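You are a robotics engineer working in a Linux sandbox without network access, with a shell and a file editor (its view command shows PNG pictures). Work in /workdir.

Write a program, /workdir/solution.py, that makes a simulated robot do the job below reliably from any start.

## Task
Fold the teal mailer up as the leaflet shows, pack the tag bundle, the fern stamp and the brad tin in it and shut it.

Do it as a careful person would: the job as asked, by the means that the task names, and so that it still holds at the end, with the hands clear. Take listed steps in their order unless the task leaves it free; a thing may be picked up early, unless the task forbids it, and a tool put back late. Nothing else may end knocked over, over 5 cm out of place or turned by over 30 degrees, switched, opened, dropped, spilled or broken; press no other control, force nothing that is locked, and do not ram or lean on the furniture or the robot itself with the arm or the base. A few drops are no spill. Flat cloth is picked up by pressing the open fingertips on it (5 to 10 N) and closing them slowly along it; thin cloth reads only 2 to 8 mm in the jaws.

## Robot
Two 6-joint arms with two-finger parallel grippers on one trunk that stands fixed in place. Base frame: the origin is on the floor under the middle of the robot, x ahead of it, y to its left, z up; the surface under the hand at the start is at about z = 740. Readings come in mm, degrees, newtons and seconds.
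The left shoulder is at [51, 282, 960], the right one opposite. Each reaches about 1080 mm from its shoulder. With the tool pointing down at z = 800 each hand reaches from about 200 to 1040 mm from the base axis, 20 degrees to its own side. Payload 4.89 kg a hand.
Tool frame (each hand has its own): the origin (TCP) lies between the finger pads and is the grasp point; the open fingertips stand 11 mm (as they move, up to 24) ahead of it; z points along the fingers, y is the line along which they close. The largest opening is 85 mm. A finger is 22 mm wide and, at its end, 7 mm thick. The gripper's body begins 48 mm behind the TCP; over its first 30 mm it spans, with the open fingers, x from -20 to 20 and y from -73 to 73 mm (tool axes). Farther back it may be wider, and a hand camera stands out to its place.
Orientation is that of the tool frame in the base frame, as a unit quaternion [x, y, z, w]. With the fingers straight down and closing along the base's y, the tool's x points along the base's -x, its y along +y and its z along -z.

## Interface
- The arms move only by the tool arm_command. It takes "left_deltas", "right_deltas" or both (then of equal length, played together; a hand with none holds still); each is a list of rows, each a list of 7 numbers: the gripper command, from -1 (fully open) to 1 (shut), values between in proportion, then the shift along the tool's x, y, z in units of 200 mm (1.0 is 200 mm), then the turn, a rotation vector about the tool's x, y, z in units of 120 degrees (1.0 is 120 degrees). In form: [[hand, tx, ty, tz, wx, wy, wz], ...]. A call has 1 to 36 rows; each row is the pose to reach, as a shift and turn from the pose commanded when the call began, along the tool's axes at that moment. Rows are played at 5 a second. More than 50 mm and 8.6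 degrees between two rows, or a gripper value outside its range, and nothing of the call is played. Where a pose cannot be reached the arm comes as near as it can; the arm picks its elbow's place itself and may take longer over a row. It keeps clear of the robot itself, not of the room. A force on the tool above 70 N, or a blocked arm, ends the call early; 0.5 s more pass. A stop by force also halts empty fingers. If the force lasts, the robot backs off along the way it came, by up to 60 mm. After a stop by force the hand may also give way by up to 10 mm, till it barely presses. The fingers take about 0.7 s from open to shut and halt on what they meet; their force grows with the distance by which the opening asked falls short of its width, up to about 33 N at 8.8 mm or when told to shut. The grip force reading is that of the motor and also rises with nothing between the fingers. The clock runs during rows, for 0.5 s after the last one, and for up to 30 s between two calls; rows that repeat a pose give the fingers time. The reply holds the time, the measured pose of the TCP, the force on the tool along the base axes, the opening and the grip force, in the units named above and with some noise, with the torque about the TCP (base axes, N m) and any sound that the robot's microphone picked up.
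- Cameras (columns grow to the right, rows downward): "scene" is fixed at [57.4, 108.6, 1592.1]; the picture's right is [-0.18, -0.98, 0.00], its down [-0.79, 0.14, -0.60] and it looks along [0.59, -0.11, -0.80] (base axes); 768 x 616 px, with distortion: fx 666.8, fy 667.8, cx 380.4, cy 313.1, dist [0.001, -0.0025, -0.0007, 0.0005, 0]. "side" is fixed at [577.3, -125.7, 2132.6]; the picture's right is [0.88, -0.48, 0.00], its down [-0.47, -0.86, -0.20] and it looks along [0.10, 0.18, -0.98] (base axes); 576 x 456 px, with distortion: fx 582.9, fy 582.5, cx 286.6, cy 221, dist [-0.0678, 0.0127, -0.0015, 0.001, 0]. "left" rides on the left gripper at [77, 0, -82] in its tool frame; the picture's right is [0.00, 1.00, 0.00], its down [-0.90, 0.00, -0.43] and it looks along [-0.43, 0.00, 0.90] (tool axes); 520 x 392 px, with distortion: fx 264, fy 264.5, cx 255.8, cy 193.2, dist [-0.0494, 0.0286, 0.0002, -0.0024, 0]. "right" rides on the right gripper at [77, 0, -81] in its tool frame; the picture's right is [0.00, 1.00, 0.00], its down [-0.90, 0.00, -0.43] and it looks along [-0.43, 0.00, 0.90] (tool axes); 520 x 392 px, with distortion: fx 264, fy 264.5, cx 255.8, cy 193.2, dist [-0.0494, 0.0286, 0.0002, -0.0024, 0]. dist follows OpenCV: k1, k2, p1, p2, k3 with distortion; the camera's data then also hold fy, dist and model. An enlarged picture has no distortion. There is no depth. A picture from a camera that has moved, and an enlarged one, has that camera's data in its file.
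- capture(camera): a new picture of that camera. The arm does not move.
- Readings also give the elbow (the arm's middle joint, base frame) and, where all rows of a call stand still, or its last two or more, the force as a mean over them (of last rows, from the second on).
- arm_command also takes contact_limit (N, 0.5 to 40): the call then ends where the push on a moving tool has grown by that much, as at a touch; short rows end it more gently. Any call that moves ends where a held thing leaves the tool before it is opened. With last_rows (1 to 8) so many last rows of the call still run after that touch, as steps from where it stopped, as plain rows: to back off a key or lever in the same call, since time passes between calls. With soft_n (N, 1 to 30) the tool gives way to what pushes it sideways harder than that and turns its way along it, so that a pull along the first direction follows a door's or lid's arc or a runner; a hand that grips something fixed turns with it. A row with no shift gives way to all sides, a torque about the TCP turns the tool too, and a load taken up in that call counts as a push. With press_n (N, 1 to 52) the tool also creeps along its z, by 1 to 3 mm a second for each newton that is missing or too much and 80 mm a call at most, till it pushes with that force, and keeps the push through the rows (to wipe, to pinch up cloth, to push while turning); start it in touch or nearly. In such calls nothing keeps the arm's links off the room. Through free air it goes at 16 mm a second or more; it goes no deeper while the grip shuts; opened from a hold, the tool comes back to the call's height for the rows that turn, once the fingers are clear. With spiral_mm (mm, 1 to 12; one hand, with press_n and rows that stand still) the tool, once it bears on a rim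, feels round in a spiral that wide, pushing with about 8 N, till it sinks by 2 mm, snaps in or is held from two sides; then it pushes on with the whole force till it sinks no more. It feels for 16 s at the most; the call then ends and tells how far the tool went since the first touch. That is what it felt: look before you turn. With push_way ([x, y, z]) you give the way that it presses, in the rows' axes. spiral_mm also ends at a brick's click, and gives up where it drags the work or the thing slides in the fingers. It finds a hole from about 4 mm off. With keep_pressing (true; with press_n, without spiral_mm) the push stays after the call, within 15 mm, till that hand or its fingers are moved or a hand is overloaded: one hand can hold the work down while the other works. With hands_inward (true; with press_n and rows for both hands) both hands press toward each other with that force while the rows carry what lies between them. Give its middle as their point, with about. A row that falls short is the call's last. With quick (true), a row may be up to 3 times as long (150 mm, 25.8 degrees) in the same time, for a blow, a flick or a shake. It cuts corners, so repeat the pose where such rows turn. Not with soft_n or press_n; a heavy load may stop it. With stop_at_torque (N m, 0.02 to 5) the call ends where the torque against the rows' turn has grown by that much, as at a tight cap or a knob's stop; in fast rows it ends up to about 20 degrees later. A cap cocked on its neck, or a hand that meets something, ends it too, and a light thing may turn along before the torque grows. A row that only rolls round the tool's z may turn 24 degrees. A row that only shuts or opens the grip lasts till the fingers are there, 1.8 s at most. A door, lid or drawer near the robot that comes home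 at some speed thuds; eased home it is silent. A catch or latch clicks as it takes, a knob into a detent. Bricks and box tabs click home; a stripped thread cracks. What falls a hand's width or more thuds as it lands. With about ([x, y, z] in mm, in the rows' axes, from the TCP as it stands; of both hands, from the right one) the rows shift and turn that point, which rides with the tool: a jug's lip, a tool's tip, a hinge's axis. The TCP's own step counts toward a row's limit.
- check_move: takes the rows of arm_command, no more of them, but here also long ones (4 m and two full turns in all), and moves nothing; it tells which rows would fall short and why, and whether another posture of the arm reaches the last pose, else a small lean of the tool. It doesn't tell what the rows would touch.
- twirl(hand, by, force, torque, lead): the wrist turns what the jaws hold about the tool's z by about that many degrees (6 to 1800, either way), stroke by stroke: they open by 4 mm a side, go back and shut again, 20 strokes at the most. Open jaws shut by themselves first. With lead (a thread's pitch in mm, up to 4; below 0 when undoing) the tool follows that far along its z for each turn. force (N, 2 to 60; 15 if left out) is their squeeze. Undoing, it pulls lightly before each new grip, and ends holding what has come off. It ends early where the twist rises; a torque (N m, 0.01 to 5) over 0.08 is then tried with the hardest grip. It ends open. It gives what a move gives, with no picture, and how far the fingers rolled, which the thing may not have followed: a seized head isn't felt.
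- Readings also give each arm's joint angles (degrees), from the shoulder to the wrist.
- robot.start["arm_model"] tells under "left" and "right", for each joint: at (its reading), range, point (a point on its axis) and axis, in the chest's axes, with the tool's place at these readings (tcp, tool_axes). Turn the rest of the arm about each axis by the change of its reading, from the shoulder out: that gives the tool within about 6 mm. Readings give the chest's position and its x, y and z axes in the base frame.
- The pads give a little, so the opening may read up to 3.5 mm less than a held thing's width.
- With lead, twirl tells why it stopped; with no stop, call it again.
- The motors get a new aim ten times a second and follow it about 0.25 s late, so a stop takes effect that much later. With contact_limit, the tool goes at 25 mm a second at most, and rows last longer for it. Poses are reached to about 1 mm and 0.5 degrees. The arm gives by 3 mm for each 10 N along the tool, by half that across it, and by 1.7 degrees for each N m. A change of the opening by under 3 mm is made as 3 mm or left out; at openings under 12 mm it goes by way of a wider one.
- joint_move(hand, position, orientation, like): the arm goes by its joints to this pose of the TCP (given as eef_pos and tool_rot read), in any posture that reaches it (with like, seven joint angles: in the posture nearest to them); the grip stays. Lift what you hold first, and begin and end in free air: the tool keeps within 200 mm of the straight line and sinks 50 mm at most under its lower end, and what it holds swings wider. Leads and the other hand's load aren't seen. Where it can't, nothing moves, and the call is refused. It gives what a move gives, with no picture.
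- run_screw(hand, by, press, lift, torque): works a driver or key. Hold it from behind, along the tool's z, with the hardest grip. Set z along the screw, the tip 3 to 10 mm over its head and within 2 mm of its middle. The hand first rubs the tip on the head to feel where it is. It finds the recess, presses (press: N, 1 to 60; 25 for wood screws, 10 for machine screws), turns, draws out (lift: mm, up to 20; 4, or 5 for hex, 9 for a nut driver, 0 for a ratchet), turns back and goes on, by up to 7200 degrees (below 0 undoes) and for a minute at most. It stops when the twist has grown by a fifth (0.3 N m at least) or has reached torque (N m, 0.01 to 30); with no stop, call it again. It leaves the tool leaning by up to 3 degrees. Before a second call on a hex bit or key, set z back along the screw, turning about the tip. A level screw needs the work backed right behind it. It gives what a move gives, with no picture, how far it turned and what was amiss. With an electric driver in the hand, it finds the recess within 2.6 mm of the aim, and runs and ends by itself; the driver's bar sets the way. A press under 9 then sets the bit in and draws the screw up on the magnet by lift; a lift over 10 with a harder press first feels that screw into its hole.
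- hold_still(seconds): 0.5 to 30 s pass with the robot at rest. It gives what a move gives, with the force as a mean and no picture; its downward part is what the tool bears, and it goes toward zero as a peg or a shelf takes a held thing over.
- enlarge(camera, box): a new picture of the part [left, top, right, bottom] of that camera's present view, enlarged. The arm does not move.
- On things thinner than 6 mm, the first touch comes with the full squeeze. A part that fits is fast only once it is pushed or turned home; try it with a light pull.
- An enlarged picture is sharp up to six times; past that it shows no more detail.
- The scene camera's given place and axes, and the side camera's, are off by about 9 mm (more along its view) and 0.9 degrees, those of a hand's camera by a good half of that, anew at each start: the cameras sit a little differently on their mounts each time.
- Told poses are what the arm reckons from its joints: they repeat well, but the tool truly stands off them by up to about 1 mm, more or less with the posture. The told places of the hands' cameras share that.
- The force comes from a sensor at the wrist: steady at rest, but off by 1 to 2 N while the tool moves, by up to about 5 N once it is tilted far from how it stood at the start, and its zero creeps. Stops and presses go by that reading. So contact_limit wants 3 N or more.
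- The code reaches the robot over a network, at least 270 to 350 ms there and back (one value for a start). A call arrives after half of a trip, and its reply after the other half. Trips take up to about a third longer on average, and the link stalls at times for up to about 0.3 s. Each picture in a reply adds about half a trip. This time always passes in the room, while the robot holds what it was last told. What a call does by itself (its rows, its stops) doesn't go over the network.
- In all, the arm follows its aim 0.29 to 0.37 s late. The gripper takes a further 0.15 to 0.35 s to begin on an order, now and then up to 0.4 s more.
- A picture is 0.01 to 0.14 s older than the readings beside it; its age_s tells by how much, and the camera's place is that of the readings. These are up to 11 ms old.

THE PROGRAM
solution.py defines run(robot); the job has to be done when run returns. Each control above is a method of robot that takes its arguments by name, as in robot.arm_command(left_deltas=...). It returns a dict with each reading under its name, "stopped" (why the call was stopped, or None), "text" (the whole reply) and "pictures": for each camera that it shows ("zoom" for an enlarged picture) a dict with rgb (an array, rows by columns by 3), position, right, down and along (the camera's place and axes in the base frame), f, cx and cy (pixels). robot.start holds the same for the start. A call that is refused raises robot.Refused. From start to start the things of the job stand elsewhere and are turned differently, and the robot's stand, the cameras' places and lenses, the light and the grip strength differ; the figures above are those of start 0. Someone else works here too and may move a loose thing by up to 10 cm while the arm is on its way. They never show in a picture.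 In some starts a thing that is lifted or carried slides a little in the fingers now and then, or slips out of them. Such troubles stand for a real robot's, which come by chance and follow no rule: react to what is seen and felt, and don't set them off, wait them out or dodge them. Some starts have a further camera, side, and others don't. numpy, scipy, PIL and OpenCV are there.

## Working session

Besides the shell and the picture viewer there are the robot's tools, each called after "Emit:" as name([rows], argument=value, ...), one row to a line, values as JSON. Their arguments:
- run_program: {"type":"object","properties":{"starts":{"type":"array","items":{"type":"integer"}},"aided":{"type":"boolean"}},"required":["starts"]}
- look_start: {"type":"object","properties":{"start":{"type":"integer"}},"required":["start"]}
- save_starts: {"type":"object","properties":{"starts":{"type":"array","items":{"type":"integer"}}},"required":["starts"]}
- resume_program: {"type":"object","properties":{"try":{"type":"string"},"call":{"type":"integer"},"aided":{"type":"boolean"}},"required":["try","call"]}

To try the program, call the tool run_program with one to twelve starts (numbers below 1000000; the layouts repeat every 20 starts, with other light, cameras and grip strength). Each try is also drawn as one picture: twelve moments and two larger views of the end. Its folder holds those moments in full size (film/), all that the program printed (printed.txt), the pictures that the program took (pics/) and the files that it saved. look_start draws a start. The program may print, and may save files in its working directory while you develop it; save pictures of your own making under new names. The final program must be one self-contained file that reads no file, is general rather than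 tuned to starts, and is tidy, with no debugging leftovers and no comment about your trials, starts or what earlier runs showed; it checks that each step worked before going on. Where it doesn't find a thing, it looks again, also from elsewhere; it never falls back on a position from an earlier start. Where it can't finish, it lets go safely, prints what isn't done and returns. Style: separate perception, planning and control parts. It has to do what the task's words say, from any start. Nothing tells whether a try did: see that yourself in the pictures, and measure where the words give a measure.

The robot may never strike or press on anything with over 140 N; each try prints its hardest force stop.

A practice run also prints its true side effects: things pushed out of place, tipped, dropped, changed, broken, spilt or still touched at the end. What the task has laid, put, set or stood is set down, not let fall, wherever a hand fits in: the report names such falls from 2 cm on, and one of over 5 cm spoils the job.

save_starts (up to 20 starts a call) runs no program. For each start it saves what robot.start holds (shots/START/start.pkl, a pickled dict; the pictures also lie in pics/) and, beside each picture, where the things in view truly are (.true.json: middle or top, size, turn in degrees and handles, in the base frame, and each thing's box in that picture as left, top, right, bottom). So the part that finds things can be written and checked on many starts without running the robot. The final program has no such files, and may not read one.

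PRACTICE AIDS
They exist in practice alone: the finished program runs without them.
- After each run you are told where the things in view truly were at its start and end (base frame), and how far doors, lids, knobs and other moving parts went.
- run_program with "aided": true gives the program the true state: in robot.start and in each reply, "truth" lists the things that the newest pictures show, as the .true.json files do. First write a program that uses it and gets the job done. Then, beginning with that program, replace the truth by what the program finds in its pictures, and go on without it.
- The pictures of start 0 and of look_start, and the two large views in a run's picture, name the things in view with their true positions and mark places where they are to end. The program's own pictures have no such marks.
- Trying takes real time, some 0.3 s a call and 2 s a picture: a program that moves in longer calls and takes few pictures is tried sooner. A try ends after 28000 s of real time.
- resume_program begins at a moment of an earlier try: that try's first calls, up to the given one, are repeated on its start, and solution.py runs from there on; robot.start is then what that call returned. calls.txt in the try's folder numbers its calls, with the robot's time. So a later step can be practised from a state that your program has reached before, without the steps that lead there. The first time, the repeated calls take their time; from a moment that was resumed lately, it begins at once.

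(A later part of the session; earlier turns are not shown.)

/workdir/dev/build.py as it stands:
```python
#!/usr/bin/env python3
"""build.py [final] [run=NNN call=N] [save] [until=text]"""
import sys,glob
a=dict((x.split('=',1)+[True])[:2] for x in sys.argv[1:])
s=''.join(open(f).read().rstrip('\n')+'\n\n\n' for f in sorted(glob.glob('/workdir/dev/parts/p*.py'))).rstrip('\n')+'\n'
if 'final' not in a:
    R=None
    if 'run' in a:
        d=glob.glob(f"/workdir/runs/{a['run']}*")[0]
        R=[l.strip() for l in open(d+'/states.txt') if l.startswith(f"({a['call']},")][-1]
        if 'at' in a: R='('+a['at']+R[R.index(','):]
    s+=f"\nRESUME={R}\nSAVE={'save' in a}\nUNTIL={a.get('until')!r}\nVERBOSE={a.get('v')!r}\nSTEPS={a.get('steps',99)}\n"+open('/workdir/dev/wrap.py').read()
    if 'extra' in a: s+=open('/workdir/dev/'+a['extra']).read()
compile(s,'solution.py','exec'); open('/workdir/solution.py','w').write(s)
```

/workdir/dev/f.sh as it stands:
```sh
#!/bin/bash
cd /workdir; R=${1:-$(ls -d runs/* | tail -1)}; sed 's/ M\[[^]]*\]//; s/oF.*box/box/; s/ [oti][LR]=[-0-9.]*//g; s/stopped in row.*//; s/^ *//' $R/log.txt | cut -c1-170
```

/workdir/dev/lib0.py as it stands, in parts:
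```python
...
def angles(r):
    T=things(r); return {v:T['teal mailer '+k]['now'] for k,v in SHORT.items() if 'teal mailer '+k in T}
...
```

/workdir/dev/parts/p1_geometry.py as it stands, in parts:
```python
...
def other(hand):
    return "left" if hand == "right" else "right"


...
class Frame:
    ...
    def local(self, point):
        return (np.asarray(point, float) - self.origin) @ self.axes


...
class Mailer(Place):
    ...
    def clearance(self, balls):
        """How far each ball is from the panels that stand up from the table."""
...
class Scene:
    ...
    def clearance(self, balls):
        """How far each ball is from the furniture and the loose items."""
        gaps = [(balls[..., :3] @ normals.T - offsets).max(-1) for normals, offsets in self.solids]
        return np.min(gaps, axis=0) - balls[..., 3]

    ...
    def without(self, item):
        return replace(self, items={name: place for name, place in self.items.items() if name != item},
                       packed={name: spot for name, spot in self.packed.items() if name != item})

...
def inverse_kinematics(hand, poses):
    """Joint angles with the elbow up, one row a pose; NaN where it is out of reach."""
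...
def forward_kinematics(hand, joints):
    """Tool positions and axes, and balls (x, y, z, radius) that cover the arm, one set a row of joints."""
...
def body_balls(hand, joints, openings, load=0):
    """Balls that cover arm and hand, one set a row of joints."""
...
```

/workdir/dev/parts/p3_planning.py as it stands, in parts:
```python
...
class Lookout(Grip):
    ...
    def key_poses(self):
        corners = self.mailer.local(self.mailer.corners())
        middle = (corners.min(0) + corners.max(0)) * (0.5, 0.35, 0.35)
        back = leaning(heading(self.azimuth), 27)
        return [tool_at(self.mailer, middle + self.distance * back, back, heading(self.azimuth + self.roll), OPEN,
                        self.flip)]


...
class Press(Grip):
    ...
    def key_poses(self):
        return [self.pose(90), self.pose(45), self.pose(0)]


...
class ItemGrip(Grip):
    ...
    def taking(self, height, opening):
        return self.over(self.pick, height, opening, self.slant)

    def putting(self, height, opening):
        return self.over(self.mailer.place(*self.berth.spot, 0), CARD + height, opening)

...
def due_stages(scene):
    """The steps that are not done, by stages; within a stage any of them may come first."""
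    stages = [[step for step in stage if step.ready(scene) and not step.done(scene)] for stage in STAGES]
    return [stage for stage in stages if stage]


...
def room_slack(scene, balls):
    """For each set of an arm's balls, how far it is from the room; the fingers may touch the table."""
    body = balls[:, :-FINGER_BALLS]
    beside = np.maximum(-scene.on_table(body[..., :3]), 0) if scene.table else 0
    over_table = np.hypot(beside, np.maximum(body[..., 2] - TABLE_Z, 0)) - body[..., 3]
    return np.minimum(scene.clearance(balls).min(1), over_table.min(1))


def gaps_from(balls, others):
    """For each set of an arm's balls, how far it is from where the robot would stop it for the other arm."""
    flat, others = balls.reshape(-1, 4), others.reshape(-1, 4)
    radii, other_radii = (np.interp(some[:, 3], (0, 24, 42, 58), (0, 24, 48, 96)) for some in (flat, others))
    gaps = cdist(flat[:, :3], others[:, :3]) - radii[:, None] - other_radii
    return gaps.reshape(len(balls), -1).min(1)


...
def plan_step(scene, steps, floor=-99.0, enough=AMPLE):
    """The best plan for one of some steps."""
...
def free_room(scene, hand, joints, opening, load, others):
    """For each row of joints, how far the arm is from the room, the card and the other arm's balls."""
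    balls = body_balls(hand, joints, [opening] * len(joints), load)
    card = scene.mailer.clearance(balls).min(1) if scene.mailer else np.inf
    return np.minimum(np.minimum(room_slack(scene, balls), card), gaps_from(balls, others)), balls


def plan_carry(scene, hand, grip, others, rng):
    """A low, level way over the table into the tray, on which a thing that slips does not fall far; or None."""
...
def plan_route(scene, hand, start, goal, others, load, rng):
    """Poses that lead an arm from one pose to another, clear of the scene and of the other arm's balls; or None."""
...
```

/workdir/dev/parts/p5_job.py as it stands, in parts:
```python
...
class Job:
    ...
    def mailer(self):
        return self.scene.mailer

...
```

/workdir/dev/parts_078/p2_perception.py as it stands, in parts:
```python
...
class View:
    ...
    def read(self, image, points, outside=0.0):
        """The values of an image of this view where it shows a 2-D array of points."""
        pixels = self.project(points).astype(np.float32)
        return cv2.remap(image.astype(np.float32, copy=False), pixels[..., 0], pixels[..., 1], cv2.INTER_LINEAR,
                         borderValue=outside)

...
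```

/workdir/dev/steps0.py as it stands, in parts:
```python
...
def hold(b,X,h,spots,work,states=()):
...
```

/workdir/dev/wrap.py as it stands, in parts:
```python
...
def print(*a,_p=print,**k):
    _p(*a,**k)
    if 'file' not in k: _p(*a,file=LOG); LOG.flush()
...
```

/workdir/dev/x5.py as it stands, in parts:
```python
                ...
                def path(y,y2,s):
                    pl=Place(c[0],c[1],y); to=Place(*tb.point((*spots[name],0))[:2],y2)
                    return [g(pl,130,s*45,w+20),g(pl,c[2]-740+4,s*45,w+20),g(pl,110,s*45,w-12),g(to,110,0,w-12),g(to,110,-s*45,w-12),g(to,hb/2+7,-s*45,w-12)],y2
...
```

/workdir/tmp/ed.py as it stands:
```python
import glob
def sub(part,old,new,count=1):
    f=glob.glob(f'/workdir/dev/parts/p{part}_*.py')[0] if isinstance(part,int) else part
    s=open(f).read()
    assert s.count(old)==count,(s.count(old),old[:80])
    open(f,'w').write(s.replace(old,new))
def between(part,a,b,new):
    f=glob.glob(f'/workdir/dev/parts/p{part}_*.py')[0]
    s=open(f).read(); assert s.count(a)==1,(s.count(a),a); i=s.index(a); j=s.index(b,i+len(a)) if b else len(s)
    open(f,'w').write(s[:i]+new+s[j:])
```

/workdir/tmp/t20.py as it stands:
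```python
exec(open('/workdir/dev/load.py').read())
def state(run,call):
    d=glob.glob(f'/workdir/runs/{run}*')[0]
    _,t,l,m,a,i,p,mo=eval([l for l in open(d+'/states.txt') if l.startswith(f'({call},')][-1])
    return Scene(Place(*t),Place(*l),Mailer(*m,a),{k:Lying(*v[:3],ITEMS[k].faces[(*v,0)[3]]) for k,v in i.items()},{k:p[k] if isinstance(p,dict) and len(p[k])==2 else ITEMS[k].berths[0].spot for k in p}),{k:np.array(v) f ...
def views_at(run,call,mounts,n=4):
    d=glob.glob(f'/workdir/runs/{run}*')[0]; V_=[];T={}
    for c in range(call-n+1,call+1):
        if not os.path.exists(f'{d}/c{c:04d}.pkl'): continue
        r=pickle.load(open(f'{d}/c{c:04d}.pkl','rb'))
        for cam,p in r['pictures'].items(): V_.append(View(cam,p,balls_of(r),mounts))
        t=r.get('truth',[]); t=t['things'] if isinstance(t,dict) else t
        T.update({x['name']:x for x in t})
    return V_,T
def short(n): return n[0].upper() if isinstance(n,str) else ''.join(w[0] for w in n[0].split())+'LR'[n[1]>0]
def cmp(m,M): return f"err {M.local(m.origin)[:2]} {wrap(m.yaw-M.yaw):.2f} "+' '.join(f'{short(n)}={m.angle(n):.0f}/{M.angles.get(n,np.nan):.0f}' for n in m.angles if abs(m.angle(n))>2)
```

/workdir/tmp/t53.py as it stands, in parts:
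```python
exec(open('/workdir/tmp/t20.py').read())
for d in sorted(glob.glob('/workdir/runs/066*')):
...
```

```bash
cd /workdir; dev/f.sh | cut -c1-150
```

```text
raise the back wall and roll a side wall in [left slack 21] #324 real=0
.325 l [-99.3  16.5 184.5] o35.6 F[0.3 1.9 0.3] box[-0.9 -0.3]-0.4 F=90.0 B=44.2 feL=87.0 beL=89.2 feR=87.6 beR=89.1 wR=-1.2
.326 l [-85.5   9.4 125.5] o35.6 F[-0.4  2.9 -0.1] box[-0.9 -0.3]-0.4 
.327 r [ 80.  -29.4 217.7] o31.6 F[ 0.6 -0.8  1.5] box[-0.9 -0.3]-0.4 
.328 r [ 50.5 -51.9 128.8] o31.6 F[ 0.5 -0.2  0.8] box[-0.9 -0.3]-0.4 
aim moved=0.9 ov=0.94 #332 t=882 err [0.3 0.9] 0.3 
.333 r [ 50.  -51.   39.4] o31.6 F[ 0.3 -0.2  0.6] box[-0.3 -0.9]-0.3 
.334 r [ 50.  -51.   38.2] o2.8 F[ 0.7 -0.8  0.9] box[-0.3  0.1]0.5 
aim moved=2.0 ov=0.95 #338 t=889 err [0.8 0.5] -0.2 
back 43.8/43.5 #342 t=889 err [0.7 0.6] -0.2 
.343 l [-85.1  38.6  24.6] o35.6 F[-0.5 -2.2  0.5] box[-0.6 -0.7]0.2 B=43.1
.344 l [-85.2  38.2  23.5] o2.8 F[-1.  -2.3  0.4] box[-0.6 -0.7]-0.1 beL=90.2
.345 l [-85.1  27.    8.9] o2.8 F[-0.6  2.1  1.9] box[-0.3 -0.5]-0.1 B=85.9
.346 l [-84.9  26.5   6.4] o3.1 F[-3.3  1.2 18.2] box[-0.3 -0.5]-0.5 B=90.2
.347 r [ 49.1 -52.5  39. ] o28.0 F[ 0.6 -0.8  1. ] box[-0.3 -0.5]-0.5 
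.348 r [ 48.8 -53.3 129. ] o28.0 F[ 0.1 -0.7  0.6] box[-0.3 -0.5]-0.5 
.349 r [191.6  -4.7 102.7] o85.1 F[ 0.1 -0.6  1.4] box[-0.  -0.8]-0.7 
back 90.6/90.2 #353 t=914 err [1.  0.9] 0.1 
.354 r [140.6 -10.2  93. ] o70.3 F[ 0.3 -0.2  2.2] box[-1.  -0.9]-0.1 
.355 r [122.3 -10.5  66.5] o70.3 F[ 0.4 -0.5  3.1] box[-1.  -0.9]-0.1 
.356 r [ 96.3 -10.4  72.2] o70.8 F[ 3.  -1.3  5. ] box[-1.  -0.9]-0.1
.357 r [ 85.6 -10.3  74.1] o72.0 F[ 3.3 -2.7  6.4] box[-1.  -0.9]-0.1
.358 r [ 72.8 -10.3  69.5] o72.5 F[ 2.2 -1.6  5.2] box[-1.  -0.9]-0.1
.359 r [ 73.2 -10.1  60.6] o56.3 F[ 8.3 -3.6 11.8] box[-1.  -0.9]-0.1 feR=91.9
.360 r [77.6 -9.6 53.8] o58.5 F[17.3 -3.  14.3] box[-1.1 -0.7]-0.1 feR=109.3
.361 r [78.6 -9.9 39.6] o69.7 F[11.3 -3.3  7.5] box[-1.4 -0.7]-0.1 feR=104.1
#362 STOP 
.362 r [ 79.5 -10.2  28.4] o72.5 F[ 4.6 -0.4  4.6] box[-1.7 -0.7]-0.1 feR=98.9 footR=(46.4,15.6|90.6,68.7,78.7)
.363 r [ 79.  -10.   22.9] o73.6 F[10.  -1.9  5.8] box[-1.7 -0.7]-0.1 footR=(48.9,13.8|90.6,71.2,78.8)
#364 STOP 
.364 r [ 91.6 -10.   26.9] o35.3 F[-0.1 -0.5  1. ] box[-1.4 -0.4]-0.1 feR=89.5 footR=(77.4,5.8|89.7,69.7,106.5)
.365 r [92.2 -9.7 26.9] o31.9 F[-0.5  0.1  1.3] box[-1.4 -0.4]-0.1 
.366 r [85.  -9.8 26.8] o16.8 F[ 0.7 -0.3  1. ] box[-1.2 -0.6]-0.1  footR=(77.5,5.8|89.7,69.7,106.6)
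.367 r [ 84.1 -10.4  27. ] o9.2 F[ 1.7 -0.3  0.8] box[-1.2 -0.6]-0.1 footR=(81.8,5.6|90.0,69.9,110.2)
.368 r [ 84.2 -10.1  26.9] o9.2 F[ 1.4 -7.6 17.1] box[-1.2 -0.6]-0.1  footR=(81.7,5.5|90.0,70.3,109.7)
.369 r [84.9 -9.9 19.9] o30.5 F[ 0.5 -0.4  1. ] box[-1.2 -0.6]-0.1 footR=(80.6,5.0|89.8,75.5,103.7)
.370 r [84.7 -9.6 85.2] o30.5 F[ 0.1 -0.3  1. ] box[-1.2 -0.6]-0.1  footR=(80.6,4.9|89.7,75.9,103.3)
.371 r [83.  -9.7 75.7] o0.0 F[ 0.3 -0.1  1.3] box[-1.2 -0.6]-0.1  footR=(80.6,4.9|89.7,76.1,103.1)
#372 heard: click
.372 r [ 82.6 -10.   71.2] o0.0 F[ 0.3 -1.3  5.4] box[-1.2 -0.6]-0.1 footR=(80.6,4.4|89.7,80.6,98.7)
.373 r [82.6 -9.7 70.1] o0.0 F[-1.5 -3.2 12.4] box[-1.2 -0.6]-0.1 footR=(80.6,3.7|89.6,86.4,93.0)
.374 r [ 83.2 -10.1  84.5] o0.0 F[ 0.2 -0.4  1.1] box[-1.2 -0.6]-0.1  footR=(80.6,3.7|89.6,86.7,92.7)
.375 l [-85.6  26.    3.8] o30.8 F[-1.6  4.3 12.1] box[-1.2 -0.6]-0.1 beL=89.2 footR=(80.5,3.7|89.6,86.6,92.7)
.376 l [-86.2  10.9  88.2] o27.2 F[-0.2  1.9 -0.6] box[-1.2 -0.6]-0.1 
.377 r [ 83.7  -9.7 174.1] o0.0 F[ 0.3 -0.   0.6] box[-1.2 -0.6]-0.1 
.378 l [-150.2  -30.7  268.8] o85.1 F[ 0.7  0.4 -0.9] box[-1.2 -0.6]-0.1 
.379 l [-180.1  -23.2  347.8] o85.1 F[ 0.7  1.7 -0.5] box[-1.2 -0.6]-0.1 
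.380 r [ 87.1 -23.  348. ] o84.8 F[ 0.  -0.4  1.8] box[-1.2 -0.6]-0.1 
inspect ov=0.88 #384 t=977 err [ 0.9 -0.6] 0.2 F=90/89 B=90/90 feL=86/87 beL=90/89 feR=87/89 beR=90/90/90/87/93
slide to [-151.9  -86.4  -34.4] [left slack 30] #384 real=103
aim moved=2.0 ov=0.94 #390 t=1002 err [1.1 1.1] 0.3 
inspect ov=0.88 #402 t=1035 err [0.5 0.2] 0.0 F=90/90 B=90/90 feL=86/87 beL=90/89 feR=87/90 beR=90/90/90/87/93
roll the left side wall in [left slack 22] #402 real=136
.403 l [-190.6   -5.4  102.6] o85.1 F[ 0.3 -0.3  0.3] box[-0.5 -0.2]-0.0  footR=(80.6,3.7|89.6,86.6,92.8)
.404 r [ 97.4 -27.8 145.3] o31.9 F[1.  0.1 0.3] box[-0.5 -0.2]-0.0 
.405 r [ 85.3 -19.5 113.2] o31.9 F[ 0.5 -0.3  1.1] box[-0.5 -0.2]-0.0 
aim moved=0.4 ov=0.92 #409 t=1056 err [0.4 0.4] 0.1 
.410 r [ 85.3 -20.1  21.7] o29.1 F[0.8 0.1 1. ] box[-0.4 -0.4]-0.1 
.411 r [ 85.1 -19.8  22.1] o9.5 F[ 0.8 -0.   1.5] box[ 0.  -0.5]-0.1 footR=(81.8,3.6|90.0,86.5,93.9)
aim moved=0.5 ov=0.92 #415 t=1063 err [-0.   0.5] 0.1 F=90/90 B=90/90 feL=86/87 beL=90/89 feR=87/90 beR=90/90/90/86/94
.416 l [-190.9   -4.6   10.1] o85.1 F[ 0.6 -0.5 -0.2] box[ 0.1 -0.3]-0.3 
.417 l [-191.6   -4.6    1.7] o85.7 F[-0.5 -1.5  6. ] box[ 0.  -0.5]-0.3 
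.418 l [-185.9   -3.7    2.1] o85.7 F[-5.4  0.1  3.2] box[ 0.8 -0.5]-0.3  footR=(81.8,3.6|90.2,86.5,93.9)
.419 l [-185.2   -4.3    6.5] o85.1 F[-3.8 -0.2 -0.2] box[ 1.3 -0.1]-0.1 footR=(81.8,3.6|90.3,86.5,93.9)
.420 l [-184.8   -4.3   12.3] o85.1 F[-4.3 -0.2 -0.7] box[ 1.3 -0.1]-0.3
.421 l [-183.    -4.3   20.9] o85.1 F[-5.4  0.6  0.3] box[ 1.5 -0.2]-0.1 footR=(81.9,3.6|90.3,86.5,94.0)
.422 l [-179.6   -4.7   29.8] o85.7 F[-5.5 -0.4  0.7] box[ 1.5 -0.4]-0.1
.423 l [-174.7   -4.6   39.2] o85.7 F[-4.9 -0.2  0.5] box[ 1.5 -0.2]-0.3 footR=(81.8,3.6|90.3,86.4,94.0)
.424 l [-168.2   -4.2   48. ] o85.7 F[-6.5  0.4  3.2] box[ 1.5 -0.2]-0.1
.425 l [-194.9   -4.3   48.4] o85.1 F[ 0.7 -0.  -0.2] box[ 0.  -0.5]-0.1 footR=(81.9,3.6|90.0,86.5,94.0)
.426 l [-225.6   -4.    12.1] o30.5 F[ 1.4 -0.3  0.1] box[-0.1 -0.3]-0.1 
.427 l [-60.8  -5.1 126.3] o30.5 F[-0.  -0.8  0.9] box[ 0.1 -0.3]-0.3 footR=(81.8,3.6|90.0,86.4,94.0)
.428 l [-188.1   -4.8   66.1] o30.5 F[ 0.9 -0.6  0.1] box[ 0.1 -0.3]-0.3
.429 l [-256.3   -9.4   97.8] o50.4 F[ 1.  -0.3  0.6] box[ 0.1 -0.3]-0.3
aim moved=1.0 ov=0.90 #433 t=1093 err [-0.6  0.5] 0.1 F=90/90 B=90/89 feL=86/87 beL=90/89/35/2/7 feR=87/90 beR=90/90/90/86/94
.434 l [-239.6   -9.1   54. ] o50.4 F[ 0.4 -0.9  0.4] box[ 0.6 -0.5]-0.1 
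.435 l [-209.    -9.9   70.8] o50.4 F[ 0.1 -0.3  0. ] box[ 0.8 -0.5]-0.1
.436 l [-189.9   -9.8   86.6] o50.4 F[-0.  -0.8 -0.1] box[ 0.8 -0.5]-0.1
.437 l [-168.8   -9.9   95.4] o50.4 F[ 0.1 -0.3 -0.4] box[ 0.8 -0.5]-0.1
.438 l [-138.9  -10.2   83.3] o50.4 F[-0.2 -0.2  0.1] box[ 0.8 -0.5]-0.1 feL=88.1
.439 l [-118.2   -9.7   68.8] o50.4 F[-0.2 -0.8  1. ] box[ 0.8 -0.5]-0.1 feL=89.2
.440 l [-108.9   -9.    69.8] o50.7 F[-1.3 -0.4  0.4] box[ 1.  -0.2]-0.1 footR=(81.8,3.6|90.1,86.4,94.0)
.441 l [-100.1   -9.2   72. ] o52.4 F[-2.1 -1.2  2.5] box[ 1.2 -0.2]-0.1 footR=(81.8,3.6|90.2,86.4,94.0)
.442 l [-91.5  -9.8  74.3] o53.2 F[-2.5  0.3  2. ] box[ 1.2 -0.4]-0.1
.443 l [-78.9 -10.   71.8] o53.5 F[-1.7 -1.   1.4] box[ 0.8 -0.3]-0.1 footR=(81.8,3.6|90.0,86.4,94.0)
.444 l [-70.  -10.1  55.9] o53.5 F[-0.9 -0.4  2.1] box[ 0.8 -0.3]-0.1
.445 l [-69.8 -10.2  44.7] o46.8 F[ 0.5 -0.3  2. ] box[ 0.8 -0.5]-0.1
.446 l [-73.9  -9.9  30.8] o38.4 F[1.7 0.1 1.7] box[ 0.6 -0.5]-0.1 footL=(43.9,13.7|90.3,99.4,45.6) footR=(81.8,3.6|89.9,86.4,94.0)
.447 l [-76.   -9.7  14.9] o33.6 F[ 1.2 -0.3  0.5] box[ 0.6 -0.5]-0.1 footL=(57.0,6.8|90.1,98.9,59.2)
.448 l [-88.9 -10.2  26.9] o36.1 F[13.2 -0.3 -3.1] box[-3.9 -0.3]0.4 footL=(62.3,6.0|89.2,93.6,69.4) footR=(81.8,3.6|90.0,86.8,93.6)
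.449 l [-82.7 -10.5  27. ] o18.8 F[ 6.2  0.3 -0.6] box[-1.7 -0.7]0.4 footL=(68.8,5.9|89.1,80.3,88.5) footR=(81.8,3.6|90.1,86.6,93.8)
.450 l [-84.5  -9.7  26.6] o9.2 F[ 0.5 -0.6 -0.2] box[ 0.4 -0.5]-0.1 footL=(81.8,5.5|90.0,70.6,109.5) footR=(81.8,3.6|90.3,86.4,94.0)
.451 l [-84.3  -9.6  23.2] o9.2 F[-1.4 -2.1 10.1] box[ 0.8 -0.5]-0.1 footL=(81.8,5.4|90.0,71.6,108.5) footR=(81.8,3.6|90.0,86.3,94.1)
.452 l [-84.9 -10.1  20.7] o30.5 F[ 0.5 -0.3 -0.1] box[ 0.8 -0.5]-0.1 footL=(80.7,4.7|89.7,77.9,101.4) footR=(81.9,3.6|90.0,86.3,94.2)
.453 l [-84.7 -10.2  85.3] o30.5 F[-0.1  0.  -0.4] box[ 0.8 -0.5]-0.1  footL=(80.7,4.6|89.7,78.4,100.9)
.454 l [-83.3  -9.6  76.7] o0.0 F[-0.1  0.   0.2] box[ 0.8 -0.5]-0.1 footL=(80.6,4.6|89.7,78.8,100.5)
#455 heard: click
.455 l [-83.1  -9.9  70.8] o0.0 F[ 0.4 -0.7  4.3] box[ 0.8 -0.5]-0.1 footL=(80.6,4.3|89.6,81.5,97.8)
.456 l [-82.8  -9.7  69.7] o0.0 F[ 0.2 -2.1 11.4] box[ 0.8 -0.5]-0.1 footL=(80.6,3.3|89.7,89.4,90.0)
.457 l [-83.1  -9.8  85.6] o0.0 F[ 0.1 -0.1 -0.5] box[ 0.8 -0.5]-0.1  footL=(80.6,3.3|89.6,89.5,89.9)
.458 l [-83.1 -10.3 175.6] o0.0 F[ 0.2  0.1 -0.8] box[ 0.8 -0.5]-0.1 B=89.3 footR=(81.8,3.6|90.0,86.3,94.1)
.459 r [ 86.  -20.1  22.7] o28.3 F[ 0.5 -0.2  0.8] box[ 0.4 -0.5]-0.1  footR=(80.5,3.8|89.6,85.7,93.6)
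.460 r [ 85.5 -20.1 112. ] o28.3 F[ 0.7 -0.   0.6] box[ 0.4 -0.5]-0.1 
.461 l [-165.8  -23.3  347.4] o85.1 F[ 0.7  0.1 -0.3] box[ 0.4 -0.5]-0.1 
.462 r [ 97.4 -17.7 299.3] o85.1 F[0.9 0.1 0.1] box[ 0.4 -0.5]-0.1 
.463 r [102.4 -22.9 347.5] o85.1 F[0.3 0.1 0.3] box[ 0.4 -0.5]-0.1 
inspect ov=0.89 #467 t=1159 err [0.3 0.1] 0.1 F=90/90 B=90/89 feL=86/89 beL=90/89/90/90/90 feR=87/90 beR=90/89/90/86/94
ENDED Lost('until')
```

```bash
cd /workdir; sed 's/ M\[[^]]*\]//; s/oF.*box/box/; s/stopped in row.*//; s/^ *//' runs/080_start58/log.txt | cut -c1-170 | sed -n '/^\.354/,/^\.363/p'; sed 's/ M\[[^]]*\]//; s/oF.*box/box/; s/stopped in row.*//; s/^ *//' runs/079_start58/log.txt | cut -c1-170 | sed -n '/^\.323/,/^\.330/p'
```

```text
.354 r [140.6 -10.2  93. ] o70.3 F[ 0.3 -0.2  2.2] box[-1.  -0.9]-0.1 
.355 r [122.3 -10.5  66.5] o70.3 F[ 0.4 -0.5  3.1] box[-1.  -0.9]-0.1 
.356 r [ 96.3 -10.4  72.2] o70.8 F[ 3.  -1.3  5. ] box[-1.  -0.9]-0.1 oR=53.7
.357 r [ 85.6 -10.3  74.1] o72.0 F[ 3.3 -2.7  6.4] box[-1.  -0.9]-0.1 oR=65.6
.358 r [ 72.8 -10.3  69.5] o72.5 F[ 2.2 -1.6  5.2] box[-1.  -0.9]-0.1 oR=78.1
.359 r [ 73.2 -10.1  60.6] o56.3 F[ 8.3 -3.6 11.8] box[-1.  -0.9]-0.1 feR=91.9 oR=90.4
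.360 r [77.6 -9.6 53.8] o58.5 F[17.3 -3.  14.3] box[-1.1 -0.7]-0.1 feR=109.3 tR=62.5 iR=63.7
.361 r [78.6 -9.9 39.6] o69.7 F[11.3 -3.3  7.5] box[-1.4 -0.7]-0.1 feR=104.1 tR=65.1 iR=73.8
#362 STOP 
.362 r [ 79.5 -10.2  28.4] o72.5 F[ 4.6 -0.4  4.6] box[-1.7 -0.7]-0.1 feR=98.9 tR=68.7 iR=78.7 footR=(46.4,15.6|90.6,68.7,78.7)
.363 r [ 79.  -10.   22.9] o73.6 F[10.  -1.9  5.8] box[-1.7 -0.7]-0.1 tR=71.2 footR=(48.9,13.8|90.6,71.2,78.8)
.323 r [140.8 -10.4  92.6] o70.3 F[0.5 0.4 2.5] box[ 0.2 -1.1]-0.4 
.324 r [122.4 -10.6  66.7] o70.3 F[ 0.5 -0.3  2.8] box[ 0.2 -1.1]-0.4 
.325 r [ 96.4 -10.6  72. ] o70.8 F[ 2.6 -1.6  4.5] box[ 0.1 -1. ]-0.4 oR=55.0
.326 r [ 85.3 -10.2  72.1] o70.3 F[ 1.5 -0.6  2.3] box[-0.1 -0.8]-0.4 oR=63.4 tR=54.0 iR=61.9
.327 r [73.  -9.9 67.3] o70.3 F[1.4 0.3 1.1] box[-0.1 -0.8]-0.4 oR=73.3
.328 r [ 70.5 -10.4  54.5] o50.7 F[ 1.2 -0.2  1.5] box[ 0.1 -1. ]-0.4 feR=89.1 oR=84.8 tR=55.9 iR=63.2
.329 r [ 70.5 -11.   44.3] o45.1 F[ 1.5 -0.1  1.3] box[ 0.1 -1. ]-0.4 oR=87.1 tR=61.5 iR=68.9
.330 r [ 74.5 -11.   30.1] o38.4 F[ 0.1 -0.6  1.2] box[ 0.2 -1.1]-0.4 tR=68.8 iR=78.8 footR=(47.4,17.7|87.5,68.8,78.8)
```

```bash
cd /workdir; python3 - <<'E'
import sys; sys.path.insert(0,'tmp')
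from ed import *
between(3,'    RIGHTING = ','    # The finger rises','''    RIGHTING = ((100, 110, 85, 30), (78, 82, 85, 30), (51, 85, 85, 30), (35, 88, 85, 30), (25, 78, 75, 20),
                (45, 62, 50, 10), *WIPING[-2:])
''')
E
python3 dev/build.py run=074_start58 call=324 v=wall steps=1
```

```text
(no output)
```

Emit:
resume_program(try="074_start58", call=324, aided=true)

```text
start 58: the program ran to its end; ended at 981 s after 59 calls; force stops 0; side effects: none; picture: runs/081_start58/film.png
truly, at the start (base frame, mm): teal mailer middle [414.0, 156.0, 741.0], turned -40.0 degrees; tag bundle middle [813.0, -110.0, 748.0], turned -41.0 degrees; teal mailer inside top [416.0, 159.0, 743.0], turned -40.0 degrees; fern stamp middle [630.0, -90.0, 748.0], turned 35.0 degrees; brad tin middle [676.0, -146.0, 748.0], turned -135.0 degrees; teal mailer tuck flap middle [574.0, 345.0, 741.0], turned to -0.0 degrees (shut 90.0, open 0.0); teal mailer right lid wing middle [600.0, 219.0, 741.0], turned to 0.0 degrees (shut 90.0, open 0.0); teal mailer lid middle [523.0, 285.0, 741.0], turned to -0.0 degrees (shut 90.0, open 0.0); teal mailer right inner wall middle [562.0, 30.0, 741.0], turned to -0.0 degrees (shut 90.0, open 0.0); teal mailer back wall middle [469.0, 221.0, 741.0], turned to -0.0 degrees (shut 90.0, open 0.0); teal mailer right back ear middle [550.0, 150.0, 741.0], turned to 0.0 degrees (shut 90.0, open 0.0); teal mailer left lid wing middle [445.0, 350.0, 741.0], turned to 0.0 degrees (shut 90.0, open 0.0); teal mailer right wall top middle [535.0, 53.0, 741.0], turned to -0.0 degrees (shut 90.0, open 0.0); teal mailer left back ear middle [386.0, 289.0, 741.0], turned to 0.0 degrees (shut 90.0, open 0.0); teal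 mailer right front ear middle [442.0, 23.0, 741.0], turned to -0.0 degrees (shut 90.0, open 0.0); teal mailer right outer wall middle [507.0, 77.0, 741.0], turned to -0.0 degrees (shut 90.0, open 0.0)
truly, at the end (base frame, mm): teal mailer middle [534.0, 202.0, 741.0], turned -40.0 degrees; tag bundle middle [813.0, -110.0, 748.0], turned -41.0 degrees; teal mailer inside top [537.0, 205.0, 743.0], turned -40.0 degrees; fern stamp middle [630.0, -90.0, 748.0], turned 35.0 degrees; brad tin middle [676.0, -146.0, 748.0], turned -135.0 degrees; teal mailer tuck flap middle [569.0, 243.0, 938.0], turned to -0.0 degrees (shut 90.0, open 0.0); teal mailer right lid wing middle [646.0, 178.0, 858.0], turned to -1.1 degrees (shut 90.0, open 0.0); teal mailer left lid wing middle [490.0, 308.0, 858.0], turned to 0.0 degrees (shut 90.0, open 0.0); teal mailer lid middle [568.0, 243.0, 858.0], turned to 0.0 degrees (shut 90.0, open 0.0); teal mailer right wall top middle [600.0, 147.0, 809.0], turned to 85.2 degrees (shut 90.0, open 0.0); teal mailer right inner wall middle [597.0, 150.0, 776.0], turned to 94.2 degrees (shut 90.0, open 0.0); teal mailer right outer wall middle [602.0, 145.0, 775.0], turned to 89.6 degrees (shut 90.0, open 0.0); teal mailer right back ear middle [618.0, 170.0, 774.0], turned to 89.4 degrees (shut 90.0, open 0.0); teal mailer front wall middle [501.0, 162.0, 775.0], turned to 89.8 degrees (shut 90.0, open 0.0); teal mailer left front ear middle [449.0, 235.0, 774.0], turned to 87.0 degrees (shut 90.0, open 0.0); teal mailer left back ear middle [487.0, 279.0, 774.0], turned to 89.2 degrees (shut 90.0, open 0.0)
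truly, parts that move: teal mailer tuck flap turns from 90 (shut) to 0 (open) degrees: -0 at the start, -0 to -0 on the way, -0 at the end; teal mailer right lid wing turns from 90 (shut) to 0 (open) degrees: 0 at the start, -1.2 to 0 on the way, -1.1 at the end; teal mailer lid turns from 90 (shut) to 0 (open) degrees: -0 at the start, -0 to 0.1 on the way, 0 at the end; teal mailer right inner wall turns from 90 (shut) to 0 (open) degrees: -0 at the start, -0 to 110.7 on the way, 94.2 at the end; teal mailer back wall turns from 90 (shut) to 0 (open) degrees: -0 at the start, -0 to 89.3 on the way, 89.2 at the end; teal mailer right back ear turns from 90 (shut) to 0 (open) degrees: 0 at the start, 0 to 89.4 on the way, 89.4 at the end; teal mailer left lid wing turns from 90 (shut) to 0 (open) degrees: 0 at the start, 0 to 0 on the way, 0 at the end; teal mailer right wall top turns from 90 (shut) to 0 (open) degrees: -0 at the start, -0 to 85.2 on the way, 85.2 at the end
ENDED Lost('until')
```

```bash
cd /workdir; sed 's/ M\[[^]]*\]//; s/oF.*box/box/; s/stopped in row.*//; s/^ *//' $(ls -d runs/* | tail -1)/log.txt | cut -c1-150 | sed -n '/^\.354/,/^\.375/p'
```

```text
.354 r [136.8 -10.1  89.3] o85.1 F[0.  0.  2.6] box[-0.6 -0.6]-0.2 
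.355 r [114.  -10.4  60.4] o85.1 F[ 0.7 -0.5  2.5] box[-0.6 -0.6]-0.2 
.356 r [ 87.6 -10.5  63.6] o85.1 F[ 0.8 -0.2  2. ] box[-0.6 -0.6]-0.2 
.357 r [ 71.8 -10.5  66.8] o85.1 F[ 1.4 -0.3  2.2] box[-0.6 -0.6]-0.2 oR=65.8
.358 r [ 60.3 -10.1  65.3] o75.6 F[ 1.2 -0.2  1.6] box[-0.6 -0.6]-0.2 feR=88.8 oR=81.7
.359 r [ 69.1 -10.3  57.8] o50.7 F[ 1.2 -0.   1.3] box[-0.6 -0.6]-0.2 oR=84.1
.360 r [ 70.2 -10.4  54.3] o50.7 F[ 1.3 -0.9  1.1] box[-0.6 -0.6]-0.2 tR=56.5 iR=63.7
.361 r [ 70.1 -10.8  44.1] o44.8 F[ 1.2 -0.2  1.7] box[-0.6 -0.6]-0.2 oR=86.9 tR=61.8 iR=68.8
.362 r [ 73.6 -10.7  30.2] o38.9 F[-0.4 -0.5  1. ] box[-0.6 -0.6]-0.2 tR=68.5 iR=78.6 footR=(47.0,18.1|87.4,68.5,78.6)
.363 r [ 76.1 -11.   14.1] o32.8 F[-0.1 -0.1  1.9] box[-0.6 -0.6]-0.2 oR=88.6 tR=73.9 iR=86.1 footR=(59.4,9.8|88.6,73.9,86.1)
.364 r [ 90.6 -10.6  26.1] o33.6 F[-3.8 -0.1 -0.4] box[-0.6 -0.6]-0.2 iR=97.0 footR=(72.2,5.9|89.3,74.7,97.0)
.365 r [ 83.  -10.   27.3] o17.1 F[-1.9  0.5  0.6] box[-0.4 -0.9]-0.2  footR=(72.3,5.9|89.3,74.5,97.3)
.366 r [ 85.1 -10.4  27.5] o9.2 F[ 3.3 -0.   2.1] box[-0.4 -0.9]-0.2 oR=90.0 tR=69.3 iR=110.7 footR=(81.7,5.6|90.0,69.3,110.7)
.367 r [ 85.  -10.5  27.4] o9.2 F[ 2.2 -4.8 18.1] box[-0.4 -0.9]-0.2  footR=(81.7,5.6|90.0,69.9,110.1)
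.368 r [ 84.8 -10.6  20.1] o30.5 F[-0.  -0.3  0.8] box[-0.4 -0.9]-0.2 tR=75.3 iR=103.8 footR=(80.5,5.0|89.8,75.3,103.8)
.369 r [ 84.5 -10.5  85.5] o30.5 F[0.2 0.2 0.4] box[-0.4 -0.9]-0.2  footR=(80.6,5.0|89.7,75.7,103.5)
.370 r [ 82.5 -10.6  75.8] o0.0 F[ 0.2 -0.2  1.5] box[-0.4 -0.9]-0.2  footR=(80.6,4.9|89.7,76.0,103.2)
#371 heard: click
.371 r [ 82.6 -10.5  71. ] o0.0 F[ 0.3 -1.1  4.8] box[-0.4 -0.9]-0.2 tR=81.2 iR=98.1 footR=(80.6,4.3|89.6,81.2,98.1)
.372 r [ 82.6 -10.6  70.4] o0.0 F[-0.4 -2.8 11.3] box[-0.4 -0.9]-0.2 tR=85.0 iR=94.3 footR=(80.5,3.9|89.6,85.0,94.3)
.373 r [ 82.4 -10.6  84.7] o0.0 F[ 0.2 -0.2  0.7] box[-0.4 -0.9]-0.2  footR=(80.7,3.8|89.6,85.2,94.2)
.374 l [-85.8  25.6   4.3] o30.8 F[-0.6  2.  13.7] box[-0.1 -1.2]-0.2 beL=89.2
.375 l [-86.5  11.8  88.3] o28.0 F[ 0.3  2.  -0.9] box[-0.1 -1.2]-0.2 
```

```bash
cd /workdir; grep -n -B3 -A3 "trouble" runs/066_start5[234567]/log.txt runs/066_start6[28]/log.txt runs/066_start70/log.txt | sed 's/^runs\/066_start//; s/\/log.txt//' | cut -c1-170
```

```text
53-11-fold the front wall up [left slack 18] #74 real=375
53-12-   aim moved=0.4 ov=0.98 #83 t=280 err [ 0.4 -0.2] -0.1 
53-13-   aim moved=0.3 ov=0.97 #89 t=287 err [ 0.4 -0.4] -0.2 
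53:14:trouble with 'fold the front wall up': the flap's edge slipped off the fingertip
53-15-   #101 STOP stopped in row 4 (right hand): the held thing left the tool; the commanded pose is now the measured one
53-16-  inspect ov=0.96 #111 t=342 err [ 0.5 -0.1] 0.2 beR=90/90
53-17-fold the front wall up [left slack 21] #111 real=430
53-18-   aim moved=0.4 ov=0.97 #120 t=375 err [ 0.3 -0.2] 0.2 
53-19-   aim moved=0.3 ov=0.96 #126 t=382 err [ 0.4 -0.2] 0.2 
53:20:trouble with 'fold the front wall up': the flap's edge slipped off the fingertip
53-21-   #137 STOP stopped in row 4 (right hand): the held thing left the tool; the commanded pose is now the measured one
53-22-  inspect ov=0.96 #147 t=433 err [0.5 0.2] -0.0 beR=90/90
53-23-fold the front wall up [left slack 25] #147 real=484
--
53-68-  inspect ov=0.83 #526 t=1414 err [0.5 0.5] -0.3 F=89/90 B=89/89 feL=87/89 beL=89/89 oL=90/90 tL=90/90 iL=90/90 feR=87/89 beR=90/89 oR=90/90 tR=90/90 iR=90/89
53-69-   packed [(array([43.4, -1.9, 11. ]), -91, 0)]
53-70-pack the fern stamp [right slack 30] #526 real=1208
53:71:trouble with 'pack the fern stamp': the fingers missed the fern stamp
53-72-  inspect ov=0.83 #542 t=1474 err [0.6 0.6] -0.2 F=89/90 B=89/89 feL=87/89 beL=89/89 oL=90/90 tL=90/90 iL=90/90 feR=87/89 beR=90/89 oR=90/90 tR=90/90 iR=90/89
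53-73-   packed [(array([43.4, -1.9, 11. ]), -91, 0)]
53-74-pack the fern stamp [right slack 30] #542 real=1241
--
54-52-   packed [(array([42.3,  2.5, 11. ]), -87, 0)]
54-53-pack the fern stamp [right slack 30] #411 real=1023
54-54-   #421 STOP stopped in row 19 (right hand): the force on the tool changed by as much as was asked; the commanded pose now 
54:55:trouble with 'pack the fern stamp': no free way for the right hand
54-56-  inspect ov=0.69 #430 t=1156 err [-1.1  0.5] 0.3 F=90/90 B=88/89 feL=87/89 beL=89/89 oL=90/90 tL=90/90 iL=90/90 feR=87/89 beR=91/89 oR=90/90 tR=90/92 iR=90/88
54-57-   packed [(array([42.3,  2.5, 11. ]), -87, 0)]
54-58-pack the fern stamp [right slack 30] #430 real=1078
54-59-   #437 STOP stopped in row 21 (right hand): the held thing left the tool; the commanded pose is now the measured one
54:60:trouble with 'pack the fern stamp': stopped in row 21 (right hand): the held thing left the tool; the commanded pose is now the measured one
54-61-  inspect ov=0.69 #444 t=1204 err [-1.   0.5] 0.3 F=90/90 B=88/89 feL=87/89 beL=89/89 oL=90/90 tL=90/90 iL=90/90 feR=87/89 beR=91/89 oR=90/90 tR=90/92 iR=90/88
54-62-   packed [(array([42.3,  2.5, 11. ]), -87, 0)]
54-63-pack the fern stamp [right slack 30] #444 real=1109
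--
57-60-   packed [(array([45.1,  3.3, 11. ]), 95, 0), (array([-14.3, -20. ,  11. ]), -1, 0)]
57-61-pack the brad tin [right slack 30] #439 real=1069
57-62-   #447 STOP stopped in row 9 (right hand): the held thing left the tool; the commanded pose is now the measured one
57:63:trouble with 'pack the brad tin': stopped in row 9 (right hand): the held thing left the tool; the commanded pose is now the measured one
57-64-  inspect ov=0.79 #455 t=1196 err [-0.1  1.5] 0.1 F=88/90 B=90/89 feL=88/90 beL=89/89 oL=90/90 tL=90/90 iL=90/89 feR=87/90 beR=90/89 oR=90/90 tR=90/89 iR=90/90
57-65-   packed [(array([45.1,  3.3, 11. ]), 95, 0), (array([-14.3, -20. ,  11. ]), -1, 0)]
57-66-pack the brad tin [right slack 30] #455 real=1098
--
68-53-  inspect ov=0.84 #424 t=1100 err [0.3 0.5] 0.0 F=89/90 B=88/89 feL=87/89 beL=92/89 oL=90/90 tL=90/90 iL=90/89 feR=88/89 beR=90/89 oR=90/90 tR=90/90 iR=90/89
68-54-pack the tag bundle [right slack 30] #424 real=1043
68-55-   #433 STOP stopped in row 19 (right hand): the force on the tool changed by as much as was asked; the commanded pose now 
68:56:trouble with 'pack the tag bundle': no free way for the right hand
68-57-  inspect ov=0.84 #441 t=1157 err [0.4 0.7] 0.1 F=89/90 B=88/89 feL=87/89 beL=92/89 oL=90/90 tL=90/90 iL=90/89 feR=88/89 beR=90/89 oR=90/90 tR=90/90 iR=90/89
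68-58-   packed []
68-59-pack the tag bundle [right slack 30] #441 real=1098
68-60-   #450 STOP stopped in row 19 (right hand): the force on the tool changed by as much as was asked; the commanded pose now 
68:61:trouble with 'pack the tag bundle': no free way for the right hand
68-62-  inspect ov=0.84 #458 t=1216 err [0.2 0.6] 0.0 F=89/90 B=88/89 feL=87/89 beL=92/89 oL=90/90 tL=90/90 iL=90/89 feR=88/89 beR=90/89 oR=90/90 tR=90/90 iR=90/89
68-63-   packed []
68-64-pack the tag bundle [right slack 30] #458 real=1141
--
70-46-   #373 heard: click
70-47-  inspect ov=0.89 #385 t=1018 err [ 0.7 -0.3] -0.1 F=89/90 B=89/89 feL=87/89 beL=89/89 oL=90/90 tL=90/92 iL=90/87 feR=88/90 beR=93/90 oR=90/90 tR=90/86 iR=90/93
70-48-pack the tag bundle [right slack 30] #385 real=988
70:49:trouble with 'pack the tag bundle': the fingers missed the tag bundle
70-50-  inspect ov=0.89 #406 t=1088 err [ 0.9 -0.1] -0.2 F=89/90 B=89/89 feL=87/89 beL=89/89 oL=90/90 tL=90/92 iL=90/87 feR=88/90 beR=93/90 oR=90/90 tR=90/86 iR=90/93
70-51-   packed []
70-52-pack the tag bundle [right slack 30] #406 real=1049
```

```bash
cd /workdir; sed -n '420,445p' runs/066_start68/calls.txt | cut -c1-200; grep -n "^(424\|^(441\|^(458" runs/066_start68/states.txt | cut -c1-90; cat > tmp/t54.py <<'E'
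exec(open('/workdir/tmp/t20.py').read())
for run,call in (('066_start68',424),('066_start68',441),('066_start68',458),('066_start54',411),('066_start54',430)):
    sc=state(run,call)[0]; p=plan_step(sc,due_stages(sc)[0]); g=p.work; h=p.hand
    hp=p.hold.key_poses()[0]; others=body_balls(other(h),inverse_kinematics(other(h),[hp]),[85])[0]
    s2=sc.without(g.name); rng=np.random.default_rng(0)
    print(run,call,h,p.slack,g.name,g.pick,g.slant,'mailer',sc.mailer.x,sc.mailer.y,sc.mailer.yaw)
    print(' joints',inverse_kinematics(h,[g.taking(90,30),g.putting(90,30)]))
    print(' carry',plan_carry(s2,h,g,others,rng) is not None, 'route',plan_route(s2,h,g.taking(90,g.tight),g.putting(90,g.tight),others,g.length,rng) is not None)
    j=inverse_kinematics(h,[g.taking(90,30),g.putting(90,30)]); print(' room',free_room(s2,h,j,g.tight,g.length,others)[0], gaps_from(body_balls(h,j,[30,30]),others))
E
OMP_NUM_THREADS=1 python3 tmp/t54.py
```

```text
420 1100.3 s arm_command
421 1100.7 s capture
422 1101.2 s capture
423 1101.7 s capture
424 1102.2 s capture
425 1114.4 s arm_command
426 1119.8 s arm_command
427 1120.1 s capture
428 1122.7 s arm_command
429 1125.0 s arm_command
430 1127.2 s arm_command
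431 1129.8 s arm_command
432 1134.2 s arm_command
433 1139.2 s arm_command
434 1141.3 s arm_command
435 1143.3 s arm_command
436 1148.5 s arm_command
437 1156.9 s arm_command
438 1157.2 s capture
439 1157.8 s capture
440 1158.3 s capture
441 1158.8 s capture
442 1174.6 s arm_command
443 1179.8 s arm_command
444 1180.1 s capture
445 1182.4 s arm_command
11:(424, (826.52, 124.1, -45.0), (1013.52, 32.1, -45.0), (577.51, 170.21, -81.29), {'front
12:(441, (826.52, 124.1, -45.0), (1013.52, 32.1, -45.0), (577.72, 170.11, -81.23), {'front
13:(458, (826.52, 124.1, -45.0), (1013.52, 32.1, -45.0), (577.62, 170.25, -81.26), {'front
066_start68 424 right 30.0 tag bundle Place(x=np.float64(903.02), y=np.float64(-196.9), yaw=-60.0) 0 mailer 577.51 170.21 -81.29
 joints [[  4.41  53.75  56.7  121.31  84.85 -25.1 ]
 [ 40.07  42.27  77.77 130.33  96.21  30.8 ]]
 carry False route False
 room [97.    5.67] [374.76 139.77]
066_start68 441 right 30.0 tag bundle Place(x=np.float64(901.84), y=np.float64(-194.4), yaw=-60.0) 0 mailer 577.72 170.11 -81.23
 joints [[  4.59  53.67  56.86 121.4   84.88 -24.92]
 [ 40.05  42.27  77.76 130.33  96.2   30.72]]
 carry False route False
 room [97.    5.67] [374.28 139.77]
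066_start68 458 right 30.0 tag bundle Place(x=np.float64(901.34), y=np.float64(-192.4), yaw=-60.0) 0 mailer 577.62 170.25 -81.26
 joints [[  4.73  53.67  56.86 121.42  84.91 -24.78]
 [ 40.07  42.28  77.75 130.32  96.21  30.77]]
 carry False route False
 room [97.    5.67] [373.92 139.77]
066_start54 411 right 30.0 fern stamp Place(x=np.float64(757.52), y=np.float64(-177.96), yaw=-130.0) 0 mailer 454.07 216.11 -85.71
 joints [[  9.51  40.52  78.47 120.94  92.28  49.47]
 [ 50.77  41.38  76.45 119.9   92.18  46.44]]
 carry False route False
 room [64.76 22.3 ] [341.99 105.13]
066_start54 430 right 30.0 fern stamp Place(x=np.float64(756.02), y=np.float64(-178.46), yaw=51.0) 0 mailer 454.0 216.1 -85.74
 joints [[   7.86   41.65   75.26  114.86   87.81 -133.18]
 [  50.78   41.37   76.46  119.9    92.18   46.48]]
 carry True route False
 room [64.76 22.3 ] [351.41 105.06]
```

```bash
cd /workdir; cat > tmp/t54.py <<'E'
exec(open('/workdir/tmp/t20.py').read())
for run,call in (('066_start68',424),('066_start54',411)):
    sc=state(run,call)[0]; p=plan_step(sc,due_stages(sc)[0]); g=p.work; h=p.hand
    hp=p.hold.key_poses()[0]; others=body_balls(other(h),inverse_kinematics(other(h),[hp]),[85])[0]
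    s2=sc.without(g.name); rng=np.random.default_rng(0)
    j=inverse_kinematics(h,[g.taking(90,30),g.putting(90,30)]); J=np.linspace(*j,14)
    b=body_balls(h,J,[g.tight]*len(J),g.length)
    print('room',room_slack(s2,b)); c=s2.mailer.clearance(b); print('card',c.min(1),c.argmin(1),b.shape); print('gaps',gaps_from(b,others)); print('z',(b[...,2]-b[...,3]).min(1)-760)
    print(s2.mailer.local(forward_kinematics(h,J)[0]))
    print({k:round(v) for k,v in s2.mailer.angles.items()})
E
OMP_NUM_THREADS=1 python3 tmp/t54.py
```

```text
room [97.   97.   91.7  61.93 62.2  62.46 62.71 62.95 63.16 73.49 94.19 97.   97.   97.  ]
card [275.71 239.46 203.8  168.98 135.42 103.92  70.44  38.89  23.45  -0.35 -22.8  -12.45 -21.96   5.67] [44 44 44 44 44 44 30 30 30 46 29 32 39 39] (14, 47, 4)
gaps [374.76 367.97 361.35 351.3  340.76 323.65 307.38 292.09 271.74 240.87 213.65 190.6  162.63 139.77]
z [57.06 57.36 57.65 57.93 58.2  58.46 58.71 58.95 59.16 59.37 59.56 59.74 59.9  60.06]
[[413.8  261.98 116.42]
 [376.12 250.71 116.55]
 [339.31 237.67 116.7 ]
 [303.45 222.92 116.87]
 [268.64 206.53 117.05]
 [234.95 188.56 117.25]
 [202.46 169.09 117.47]
 [171.24 148.19 117.7 ]
 [141.36 125.95 117.95]
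 [112.88 102.44 118.22]
 [ 85.85  77.75 118.5 ]
 [ 60.33  51.97 118.79]
 [ 36.37  25.19 119.09]
 [ 14.    -2.49 119.42]]
{'front': 89, ('front ear', -1): 87, ('front ear', 1): 88, ('back ear', -1): 92, ('back ear', 1): 90, 'back': 88, ('outer', 1): 90, ('top', 1): 90, ('inner', 1): 90, ('outer', -1): 90, ('top', -1): 90, ('inner', -1): 90}
room [64.76 64.99 65.22 74.26 78.01 87.35 91.41 97.   97.   97.   97.   97.   97.   97.  ]
card [249.21 212.6  176.08 139.85 104.33  70.51  41.18  24.57   4.6   -1.35 -31.19 -14.27  -3.03  22.3 ] [30 30 30 30 30 30 30 30 30 29 29 29 32 39] (14, 47, 4)
gaps [341.99 325.15 308.49 292.06 275.94 260.23 245.03 230.43 216.55 203.52 184.9  159.23 137.32 105.13]
z [60.76 60.99 61.22 61.45 61.68 61.91 62.14 62.37 62.61 62.84 63.07 63.3  63.53 63.76]
[[414.89 272.32 114.85]
 [375.57 261.4  115.08]
 [336.87 248.31 115.31]
 [298.93 233.08 115.54]
 [261.84 215.76 115.77]
 [225.74 196.4  116.  ]
 [190.73 175.05 116.23]
 [156.93 151.78 116.46]
 [124.43 126.64 116.69]
 [ 93.35  99.73 116.92]
 [ 63.77  71.11 117.16]
 [ 35.79  40.87 117.39]
 [  9.51   9.09 117.62]
 [-15.   -24.11 117.85]]
{'front': 90, ('front ear', -1): 87, ('front ear', 1): 87, ('back ear', 1): 90, ('back ear', -1): 89, 'back': 88, ('outer', 1): 90, ('top', 1): 90, ('inner', 1): 90, ('outer', -1): 90, ('top', -1): 90, ('inner', -1): 90}
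```

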